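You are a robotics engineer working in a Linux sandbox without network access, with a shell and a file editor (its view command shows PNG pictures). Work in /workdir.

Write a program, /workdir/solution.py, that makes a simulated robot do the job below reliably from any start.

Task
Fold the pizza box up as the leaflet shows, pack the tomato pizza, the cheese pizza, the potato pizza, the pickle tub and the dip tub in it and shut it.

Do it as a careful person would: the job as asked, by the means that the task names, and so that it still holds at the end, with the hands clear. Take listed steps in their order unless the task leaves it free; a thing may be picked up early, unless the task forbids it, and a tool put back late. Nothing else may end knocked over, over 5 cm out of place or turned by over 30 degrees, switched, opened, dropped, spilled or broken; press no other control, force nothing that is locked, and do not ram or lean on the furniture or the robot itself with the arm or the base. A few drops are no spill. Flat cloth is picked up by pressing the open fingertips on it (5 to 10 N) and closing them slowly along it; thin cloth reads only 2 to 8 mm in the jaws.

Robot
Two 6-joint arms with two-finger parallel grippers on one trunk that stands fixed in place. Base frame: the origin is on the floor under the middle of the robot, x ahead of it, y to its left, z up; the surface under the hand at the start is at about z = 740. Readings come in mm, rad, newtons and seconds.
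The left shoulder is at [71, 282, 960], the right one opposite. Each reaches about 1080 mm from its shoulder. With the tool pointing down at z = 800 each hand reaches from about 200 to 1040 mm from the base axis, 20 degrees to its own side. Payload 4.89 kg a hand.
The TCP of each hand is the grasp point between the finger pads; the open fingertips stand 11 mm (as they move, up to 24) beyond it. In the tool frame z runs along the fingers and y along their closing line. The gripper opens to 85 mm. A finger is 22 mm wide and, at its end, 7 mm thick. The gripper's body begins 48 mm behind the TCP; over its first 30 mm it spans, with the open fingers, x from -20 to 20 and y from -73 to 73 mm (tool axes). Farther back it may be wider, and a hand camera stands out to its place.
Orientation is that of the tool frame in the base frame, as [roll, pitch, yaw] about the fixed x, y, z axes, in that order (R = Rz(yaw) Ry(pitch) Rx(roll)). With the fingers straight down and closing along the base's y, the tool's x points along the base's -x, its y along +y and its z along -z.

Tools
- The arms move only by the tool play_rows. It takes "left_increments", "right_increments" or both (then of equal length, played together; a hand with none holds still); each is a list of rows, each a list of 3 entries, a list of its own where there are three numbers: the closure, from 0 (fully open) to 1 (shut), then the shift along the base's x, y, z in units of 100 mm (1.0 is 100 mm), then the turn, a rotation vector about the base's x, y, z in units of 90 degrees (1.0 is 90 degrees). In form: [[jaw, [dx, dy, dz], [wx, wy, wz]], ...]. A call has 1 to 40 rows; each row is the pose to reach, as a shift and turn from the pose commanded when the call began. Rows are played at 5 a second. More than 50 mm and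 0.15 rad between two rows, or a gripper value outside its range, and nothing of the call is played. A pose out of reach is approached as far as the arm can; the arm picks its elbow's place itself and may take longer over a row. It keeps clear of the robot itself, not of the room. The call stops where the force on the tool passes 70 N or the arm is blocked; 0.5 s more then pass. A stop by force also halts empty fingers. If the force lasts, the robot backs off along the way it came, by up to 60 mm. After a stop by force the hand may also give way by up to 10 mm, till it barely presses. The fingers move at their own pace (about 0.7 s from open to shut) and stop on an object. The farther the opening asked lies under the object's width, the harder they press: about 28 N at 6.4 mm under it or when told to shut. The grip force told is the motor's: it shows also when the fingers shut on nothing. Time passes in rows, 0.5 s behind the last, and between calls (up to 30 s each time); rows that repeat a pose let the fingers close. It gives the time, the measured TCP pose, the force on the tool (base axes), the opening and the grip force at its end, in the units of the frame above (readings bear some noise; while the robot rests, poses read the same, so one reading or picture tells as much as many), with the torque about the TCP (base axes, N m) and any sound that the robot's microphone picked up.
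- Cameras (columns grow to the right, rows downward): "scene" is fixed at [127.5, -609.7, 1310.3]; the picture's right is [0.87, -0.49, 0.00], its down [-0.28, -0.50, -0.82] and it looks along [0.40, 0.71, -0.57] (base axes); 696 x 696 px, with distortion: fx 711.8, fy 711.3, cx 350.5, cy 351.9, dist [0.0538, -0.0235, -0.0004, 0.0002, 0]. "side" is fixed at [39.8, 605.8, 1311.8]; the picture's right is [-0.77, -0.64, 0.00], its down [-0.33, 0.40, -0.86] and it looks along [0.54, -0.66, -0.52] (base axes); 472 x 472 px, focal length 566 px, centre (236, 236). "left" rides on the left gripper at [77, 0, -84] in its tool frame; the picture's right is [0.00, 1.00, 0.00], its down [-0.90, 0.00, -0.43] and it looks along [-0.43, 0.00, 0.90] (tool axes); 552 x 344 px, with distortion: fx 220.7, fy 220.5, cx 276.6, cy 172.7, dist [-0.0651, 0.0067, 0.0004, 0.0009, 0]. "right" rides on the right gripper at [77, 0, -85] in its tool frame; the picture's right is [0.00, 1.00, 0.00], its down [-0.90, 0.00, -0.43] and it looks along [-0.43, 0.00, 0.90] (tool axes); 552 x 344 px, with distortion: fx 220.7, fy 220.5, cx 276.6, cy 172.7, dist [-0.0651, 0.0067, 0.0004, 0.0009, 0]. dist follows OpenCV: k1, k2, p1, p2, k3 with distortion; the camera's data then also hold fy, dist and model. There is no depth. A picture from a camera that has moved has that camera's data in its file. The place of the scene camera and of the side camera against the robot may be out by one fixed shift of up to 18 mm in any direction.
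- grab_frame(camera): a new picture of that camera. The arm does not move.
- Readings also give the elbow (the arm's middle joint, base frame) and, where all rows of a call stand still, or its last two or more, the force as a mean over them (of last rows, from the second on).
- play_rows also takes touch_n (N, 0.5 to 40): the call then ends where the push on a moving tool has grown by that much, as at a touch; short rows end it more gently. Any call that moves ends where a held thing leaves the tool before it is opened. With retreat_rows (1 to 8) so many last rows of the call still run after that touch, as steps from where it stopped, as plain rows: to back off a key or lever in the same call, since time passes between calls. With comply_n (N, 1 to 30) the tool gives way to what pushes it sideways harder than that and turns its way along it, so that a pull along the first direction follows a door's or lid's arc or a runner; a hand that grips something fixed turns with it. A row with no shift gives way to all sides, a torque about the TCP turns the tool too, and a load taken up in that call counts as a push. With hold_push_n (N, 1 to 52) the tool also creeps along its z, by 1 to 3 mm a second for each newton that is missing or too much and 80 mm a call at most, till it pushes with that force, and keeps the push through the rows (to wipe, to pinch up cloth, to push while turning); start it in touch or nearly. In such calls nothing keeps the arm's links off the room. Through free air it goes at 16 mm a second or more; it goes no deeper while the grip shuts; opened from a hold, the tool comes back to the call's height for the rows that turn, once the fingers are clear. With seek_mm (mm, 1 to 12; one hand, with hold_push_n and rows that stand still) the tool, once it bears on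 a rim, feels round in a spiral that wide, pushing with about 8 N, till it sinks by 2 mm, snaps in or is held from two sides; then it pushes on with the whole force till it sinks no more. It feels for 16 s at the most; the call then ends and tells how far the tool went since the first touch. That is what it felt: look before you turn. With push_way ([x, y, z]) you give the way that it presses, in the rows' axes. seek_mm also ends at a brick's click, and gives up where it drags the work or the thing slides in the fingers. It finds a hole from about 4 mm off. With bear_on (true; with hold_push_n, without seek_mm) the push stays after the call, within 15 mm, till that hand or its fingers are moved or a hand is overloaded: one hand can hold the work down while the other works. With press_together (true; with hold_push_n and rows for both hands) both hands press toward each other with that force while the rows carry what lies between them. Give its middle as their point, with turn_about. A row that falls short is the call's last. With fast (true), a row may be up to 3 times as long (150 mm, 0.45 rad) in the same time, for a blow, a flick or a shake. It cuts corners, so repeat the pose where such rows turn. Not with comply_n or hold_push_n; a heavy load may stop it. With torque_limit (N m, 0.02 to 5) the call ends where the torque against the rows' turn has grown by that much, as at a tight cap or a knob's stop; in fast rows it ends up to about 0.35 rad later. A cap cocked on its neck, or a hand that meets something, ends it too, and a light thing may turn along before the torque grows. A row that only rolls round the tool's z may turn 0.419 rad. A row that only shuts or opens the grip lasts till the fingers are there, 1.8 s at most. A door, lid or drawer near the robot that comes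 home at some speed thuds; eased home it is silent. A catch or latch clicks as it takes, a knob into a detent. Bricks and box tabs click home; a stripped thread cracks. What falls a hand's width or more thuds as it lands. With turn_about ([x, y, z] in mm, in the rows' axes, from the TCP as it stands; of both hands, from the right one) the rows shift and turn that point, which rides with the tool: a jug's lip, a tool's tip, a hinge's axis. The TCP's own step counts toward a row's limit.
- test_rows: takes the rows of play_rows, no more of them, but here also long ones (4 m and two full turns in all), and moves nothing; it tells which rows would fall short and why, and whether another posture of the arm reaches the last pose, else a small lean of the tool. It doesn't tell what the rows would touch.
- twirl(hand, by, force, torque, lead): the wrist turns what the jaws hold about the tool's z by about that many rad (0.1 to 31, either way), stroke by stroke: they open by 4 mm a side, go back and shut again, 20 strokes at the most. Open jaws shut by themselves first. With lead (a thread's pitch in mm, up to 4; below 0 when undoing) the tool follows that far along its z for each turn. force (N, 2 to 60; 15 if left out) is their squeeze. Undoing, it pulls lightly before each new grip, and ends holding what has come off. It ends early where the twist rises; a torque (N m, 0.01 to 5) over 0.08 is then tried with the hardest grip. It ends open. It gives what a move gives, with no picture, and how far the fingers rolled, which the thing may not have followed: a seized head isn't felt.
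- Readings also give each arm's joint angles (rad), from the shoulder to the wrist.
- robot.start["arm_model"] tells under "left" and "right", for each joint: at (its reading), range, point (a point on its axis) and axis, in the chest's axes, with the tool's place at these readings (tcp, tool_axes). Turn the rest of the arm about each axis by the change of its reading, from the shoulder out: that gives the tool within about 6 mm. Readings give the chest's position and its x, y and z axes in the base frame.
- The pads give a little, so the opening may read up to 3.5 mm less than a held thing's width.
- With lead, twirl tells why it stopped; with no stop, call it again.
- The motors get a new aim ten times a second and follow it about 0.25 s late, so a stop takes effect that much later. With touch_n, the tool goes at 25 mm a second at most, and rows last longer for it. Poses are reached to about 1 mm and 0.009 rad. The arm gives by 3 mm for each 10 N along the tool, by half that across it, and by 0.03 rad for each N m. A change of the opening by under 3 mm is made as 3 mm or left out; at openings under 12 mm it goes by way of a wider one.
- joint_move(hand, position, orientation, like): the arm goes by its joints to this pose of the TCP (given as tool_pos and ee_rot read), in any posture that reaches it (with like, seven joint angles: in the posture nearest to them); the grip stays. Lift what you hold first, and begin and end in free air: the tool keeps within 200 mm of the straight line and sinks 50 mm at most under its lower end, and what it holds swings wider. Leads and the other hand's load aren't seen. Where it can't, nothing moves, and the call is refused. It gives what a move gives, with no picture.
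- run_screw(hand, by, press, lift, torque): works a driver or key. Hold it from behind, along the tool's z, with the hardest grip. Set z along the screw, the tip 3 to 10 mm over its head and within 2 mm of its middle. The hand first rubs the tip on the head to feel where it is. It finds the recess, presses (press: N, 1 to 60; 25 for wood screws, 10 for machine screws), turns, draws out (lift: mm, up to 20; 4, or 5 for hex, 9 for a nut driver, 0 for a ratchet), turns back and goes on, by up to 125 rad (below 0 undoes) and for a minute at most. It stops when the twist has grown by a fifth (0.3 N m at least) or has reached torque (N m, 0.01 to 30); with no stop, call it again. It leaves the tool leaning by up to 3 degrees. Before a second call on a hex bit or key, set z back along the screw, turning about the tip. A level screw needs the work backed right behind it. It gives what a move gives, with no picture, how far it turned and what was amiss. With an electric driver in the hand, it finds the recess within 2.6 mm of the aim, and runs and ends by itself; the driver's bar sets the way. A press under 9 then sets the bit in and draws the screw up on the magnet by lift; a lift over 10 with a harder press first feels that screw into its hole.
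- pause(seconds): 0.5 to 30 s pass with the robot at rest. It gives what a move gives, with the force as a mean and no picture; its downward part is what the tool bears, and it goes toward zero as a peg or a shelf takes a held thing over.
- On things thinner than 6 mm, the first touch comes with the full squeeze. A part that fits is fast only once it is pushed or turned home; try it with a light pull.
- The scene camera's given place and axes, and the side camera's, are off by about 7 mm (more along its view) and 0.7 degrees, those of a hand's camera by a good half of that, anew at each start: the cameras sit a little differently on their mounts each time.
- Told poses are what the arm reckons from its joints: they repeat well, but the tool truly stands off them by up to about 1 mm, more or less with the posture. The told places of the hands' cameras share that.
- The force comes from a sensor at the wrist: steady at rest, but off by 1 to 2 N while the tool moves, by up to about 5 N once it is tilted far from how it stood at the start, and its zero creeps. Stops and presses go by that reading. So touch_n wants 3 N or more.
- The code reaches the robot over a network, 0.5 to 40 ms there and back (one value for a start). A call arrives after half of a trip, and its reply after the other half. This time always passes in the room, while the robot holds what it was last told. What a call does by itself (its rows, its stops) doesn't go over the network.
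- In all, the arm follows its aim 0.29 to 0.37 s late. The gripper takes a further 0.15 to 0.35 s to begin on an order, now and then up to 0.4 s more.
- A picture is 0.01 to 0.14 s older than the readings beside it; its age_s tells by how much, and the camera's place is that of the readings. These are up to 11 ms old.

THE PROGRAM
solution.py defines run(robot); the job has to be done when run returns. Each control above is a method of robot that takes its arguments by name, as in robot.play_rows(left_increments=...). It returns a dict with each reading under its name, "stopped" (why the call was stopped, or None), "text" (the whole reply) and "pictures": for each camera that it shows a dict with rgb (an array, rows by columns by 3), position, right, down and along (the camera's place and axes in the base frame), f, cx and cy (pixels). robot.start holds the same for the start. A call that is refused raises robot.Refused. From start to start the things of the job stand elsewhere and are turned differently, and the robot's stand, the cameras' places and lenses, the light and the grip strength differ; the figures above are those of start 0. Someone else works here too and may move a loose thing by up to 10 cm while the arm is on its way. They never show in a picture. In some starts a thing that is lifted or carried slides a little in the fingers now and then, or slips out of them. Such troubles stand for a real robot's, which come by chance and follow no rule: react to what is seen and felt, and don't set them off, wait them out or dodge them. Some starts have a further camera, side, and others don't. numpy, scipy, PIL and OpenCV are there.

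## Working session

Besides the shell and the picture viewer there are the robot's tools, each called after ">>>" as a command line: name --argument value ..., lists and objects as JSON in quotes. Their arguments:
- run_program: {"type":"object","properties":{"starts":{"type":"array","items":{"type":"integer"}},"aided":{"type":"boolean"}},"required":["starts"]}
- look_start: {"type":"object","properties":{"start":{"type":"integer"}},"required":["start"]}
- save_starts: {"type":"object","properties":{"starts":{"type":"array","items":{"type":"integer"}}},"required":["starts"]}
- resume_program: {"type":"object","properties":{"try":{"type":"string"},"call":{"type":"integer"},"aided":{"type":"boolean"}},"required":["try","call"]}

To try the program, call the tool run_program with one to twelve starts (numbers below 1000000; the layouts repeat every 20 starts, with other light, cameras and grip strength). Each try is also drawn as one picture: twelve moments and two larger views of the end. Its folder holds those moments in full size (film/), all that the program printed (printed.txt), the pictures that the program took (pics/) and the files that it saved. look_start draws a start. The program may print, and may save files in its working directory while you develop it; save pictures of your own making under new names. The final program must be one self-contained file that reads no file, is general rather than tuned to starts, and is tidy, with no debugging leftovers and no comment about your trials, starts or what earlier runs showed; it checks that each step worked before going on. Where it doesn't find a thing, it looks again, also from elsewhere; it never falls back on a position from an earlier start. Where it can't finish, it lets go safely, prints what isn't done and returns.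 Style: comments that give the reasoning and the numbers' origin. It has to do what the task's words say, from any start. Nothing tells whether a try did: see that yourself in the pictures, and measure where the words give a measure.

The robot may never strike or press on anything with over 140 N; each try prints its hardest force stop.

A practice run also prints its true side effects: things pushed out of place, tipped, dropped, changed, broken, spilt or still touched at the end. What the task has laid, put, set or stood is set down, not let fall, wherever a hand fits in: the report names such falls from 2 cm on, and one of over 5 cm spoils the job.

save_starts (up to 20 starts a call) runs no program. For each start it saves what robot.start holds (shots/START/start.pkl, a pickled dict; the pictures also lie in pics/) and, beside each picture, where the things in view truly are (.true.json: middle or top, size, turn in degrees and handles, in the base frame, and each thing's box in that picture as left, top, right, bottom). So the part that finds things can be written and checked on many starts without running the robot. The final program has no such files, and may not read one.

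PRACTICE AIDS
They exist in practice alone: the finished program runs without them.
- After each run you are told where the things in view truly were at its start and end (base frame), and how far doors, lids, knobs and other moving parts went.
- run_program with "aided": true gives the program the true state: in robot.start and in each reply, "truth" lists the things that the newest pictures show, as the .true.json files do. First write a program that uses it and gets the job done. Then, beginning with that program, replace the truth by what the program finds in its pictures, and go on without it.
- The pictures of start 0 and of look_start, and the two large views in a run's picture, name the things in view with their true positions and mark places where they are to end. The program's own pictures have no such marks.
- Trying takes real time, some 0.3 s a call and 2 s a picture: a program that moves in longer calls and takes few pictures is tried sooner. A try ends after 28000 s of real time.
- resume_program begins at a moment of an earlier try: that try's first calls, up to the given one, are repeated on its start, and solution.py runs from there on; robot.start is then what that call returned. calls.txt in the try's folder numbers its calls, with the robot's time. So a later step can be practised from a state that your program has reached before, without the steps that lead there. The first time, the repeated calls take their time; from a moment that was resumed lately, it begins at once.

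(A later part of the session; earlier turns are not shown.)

View /workdir/dev/ends_097.png

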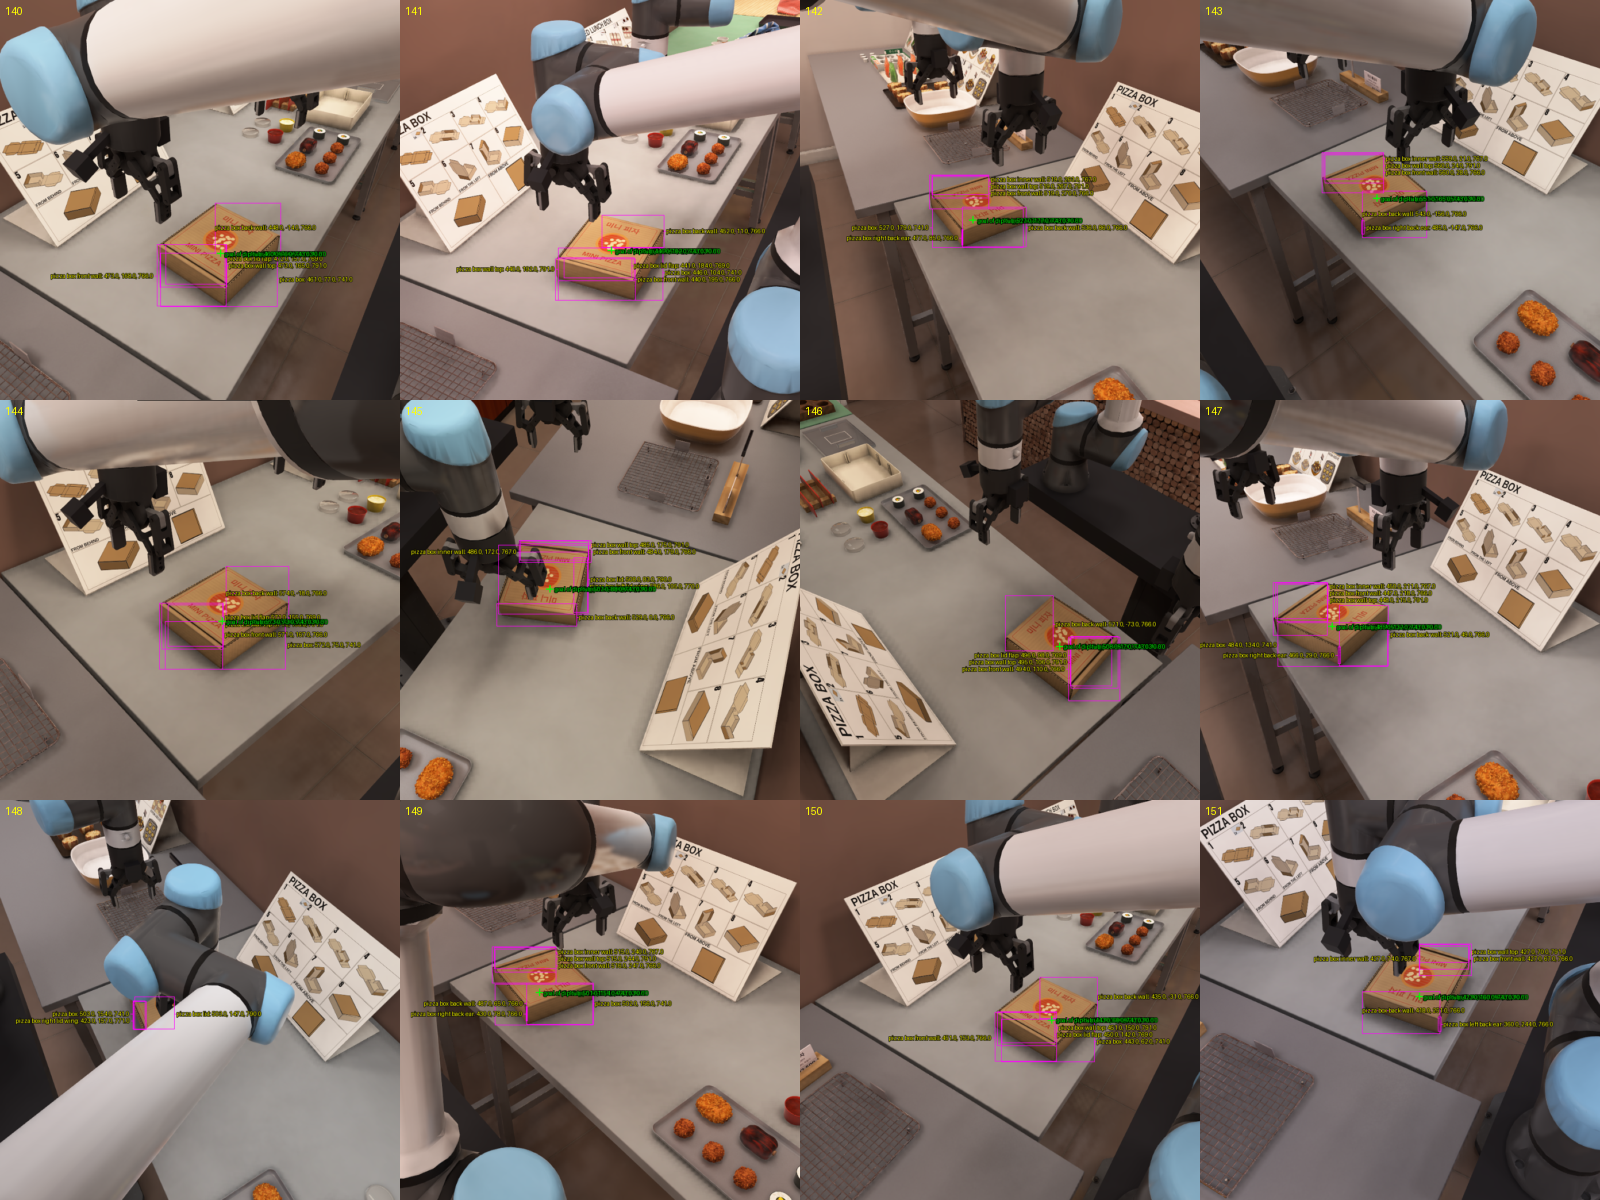

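View /workdir/runs/097_start148/film.png

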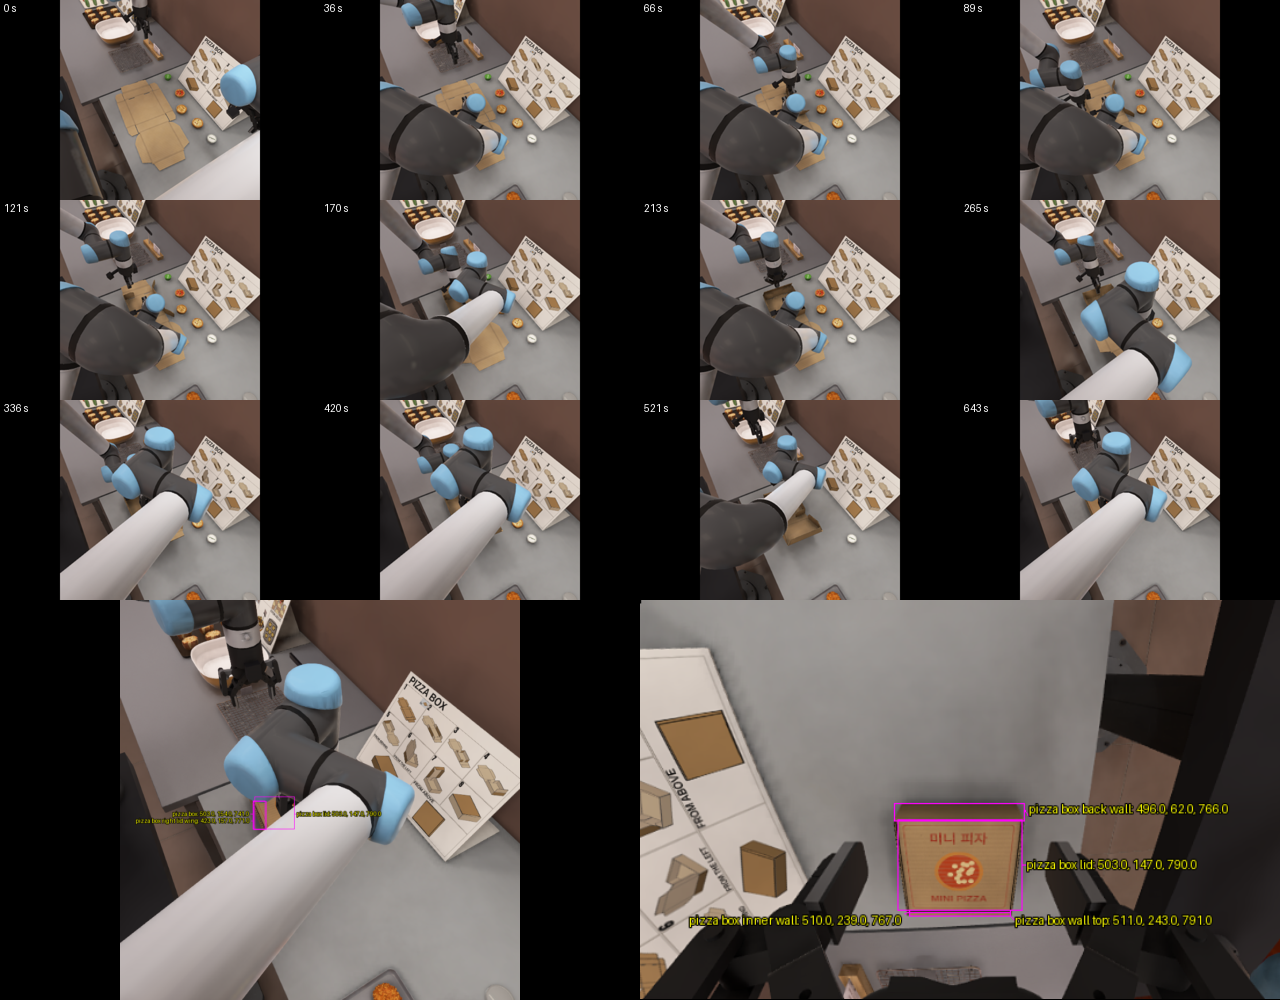

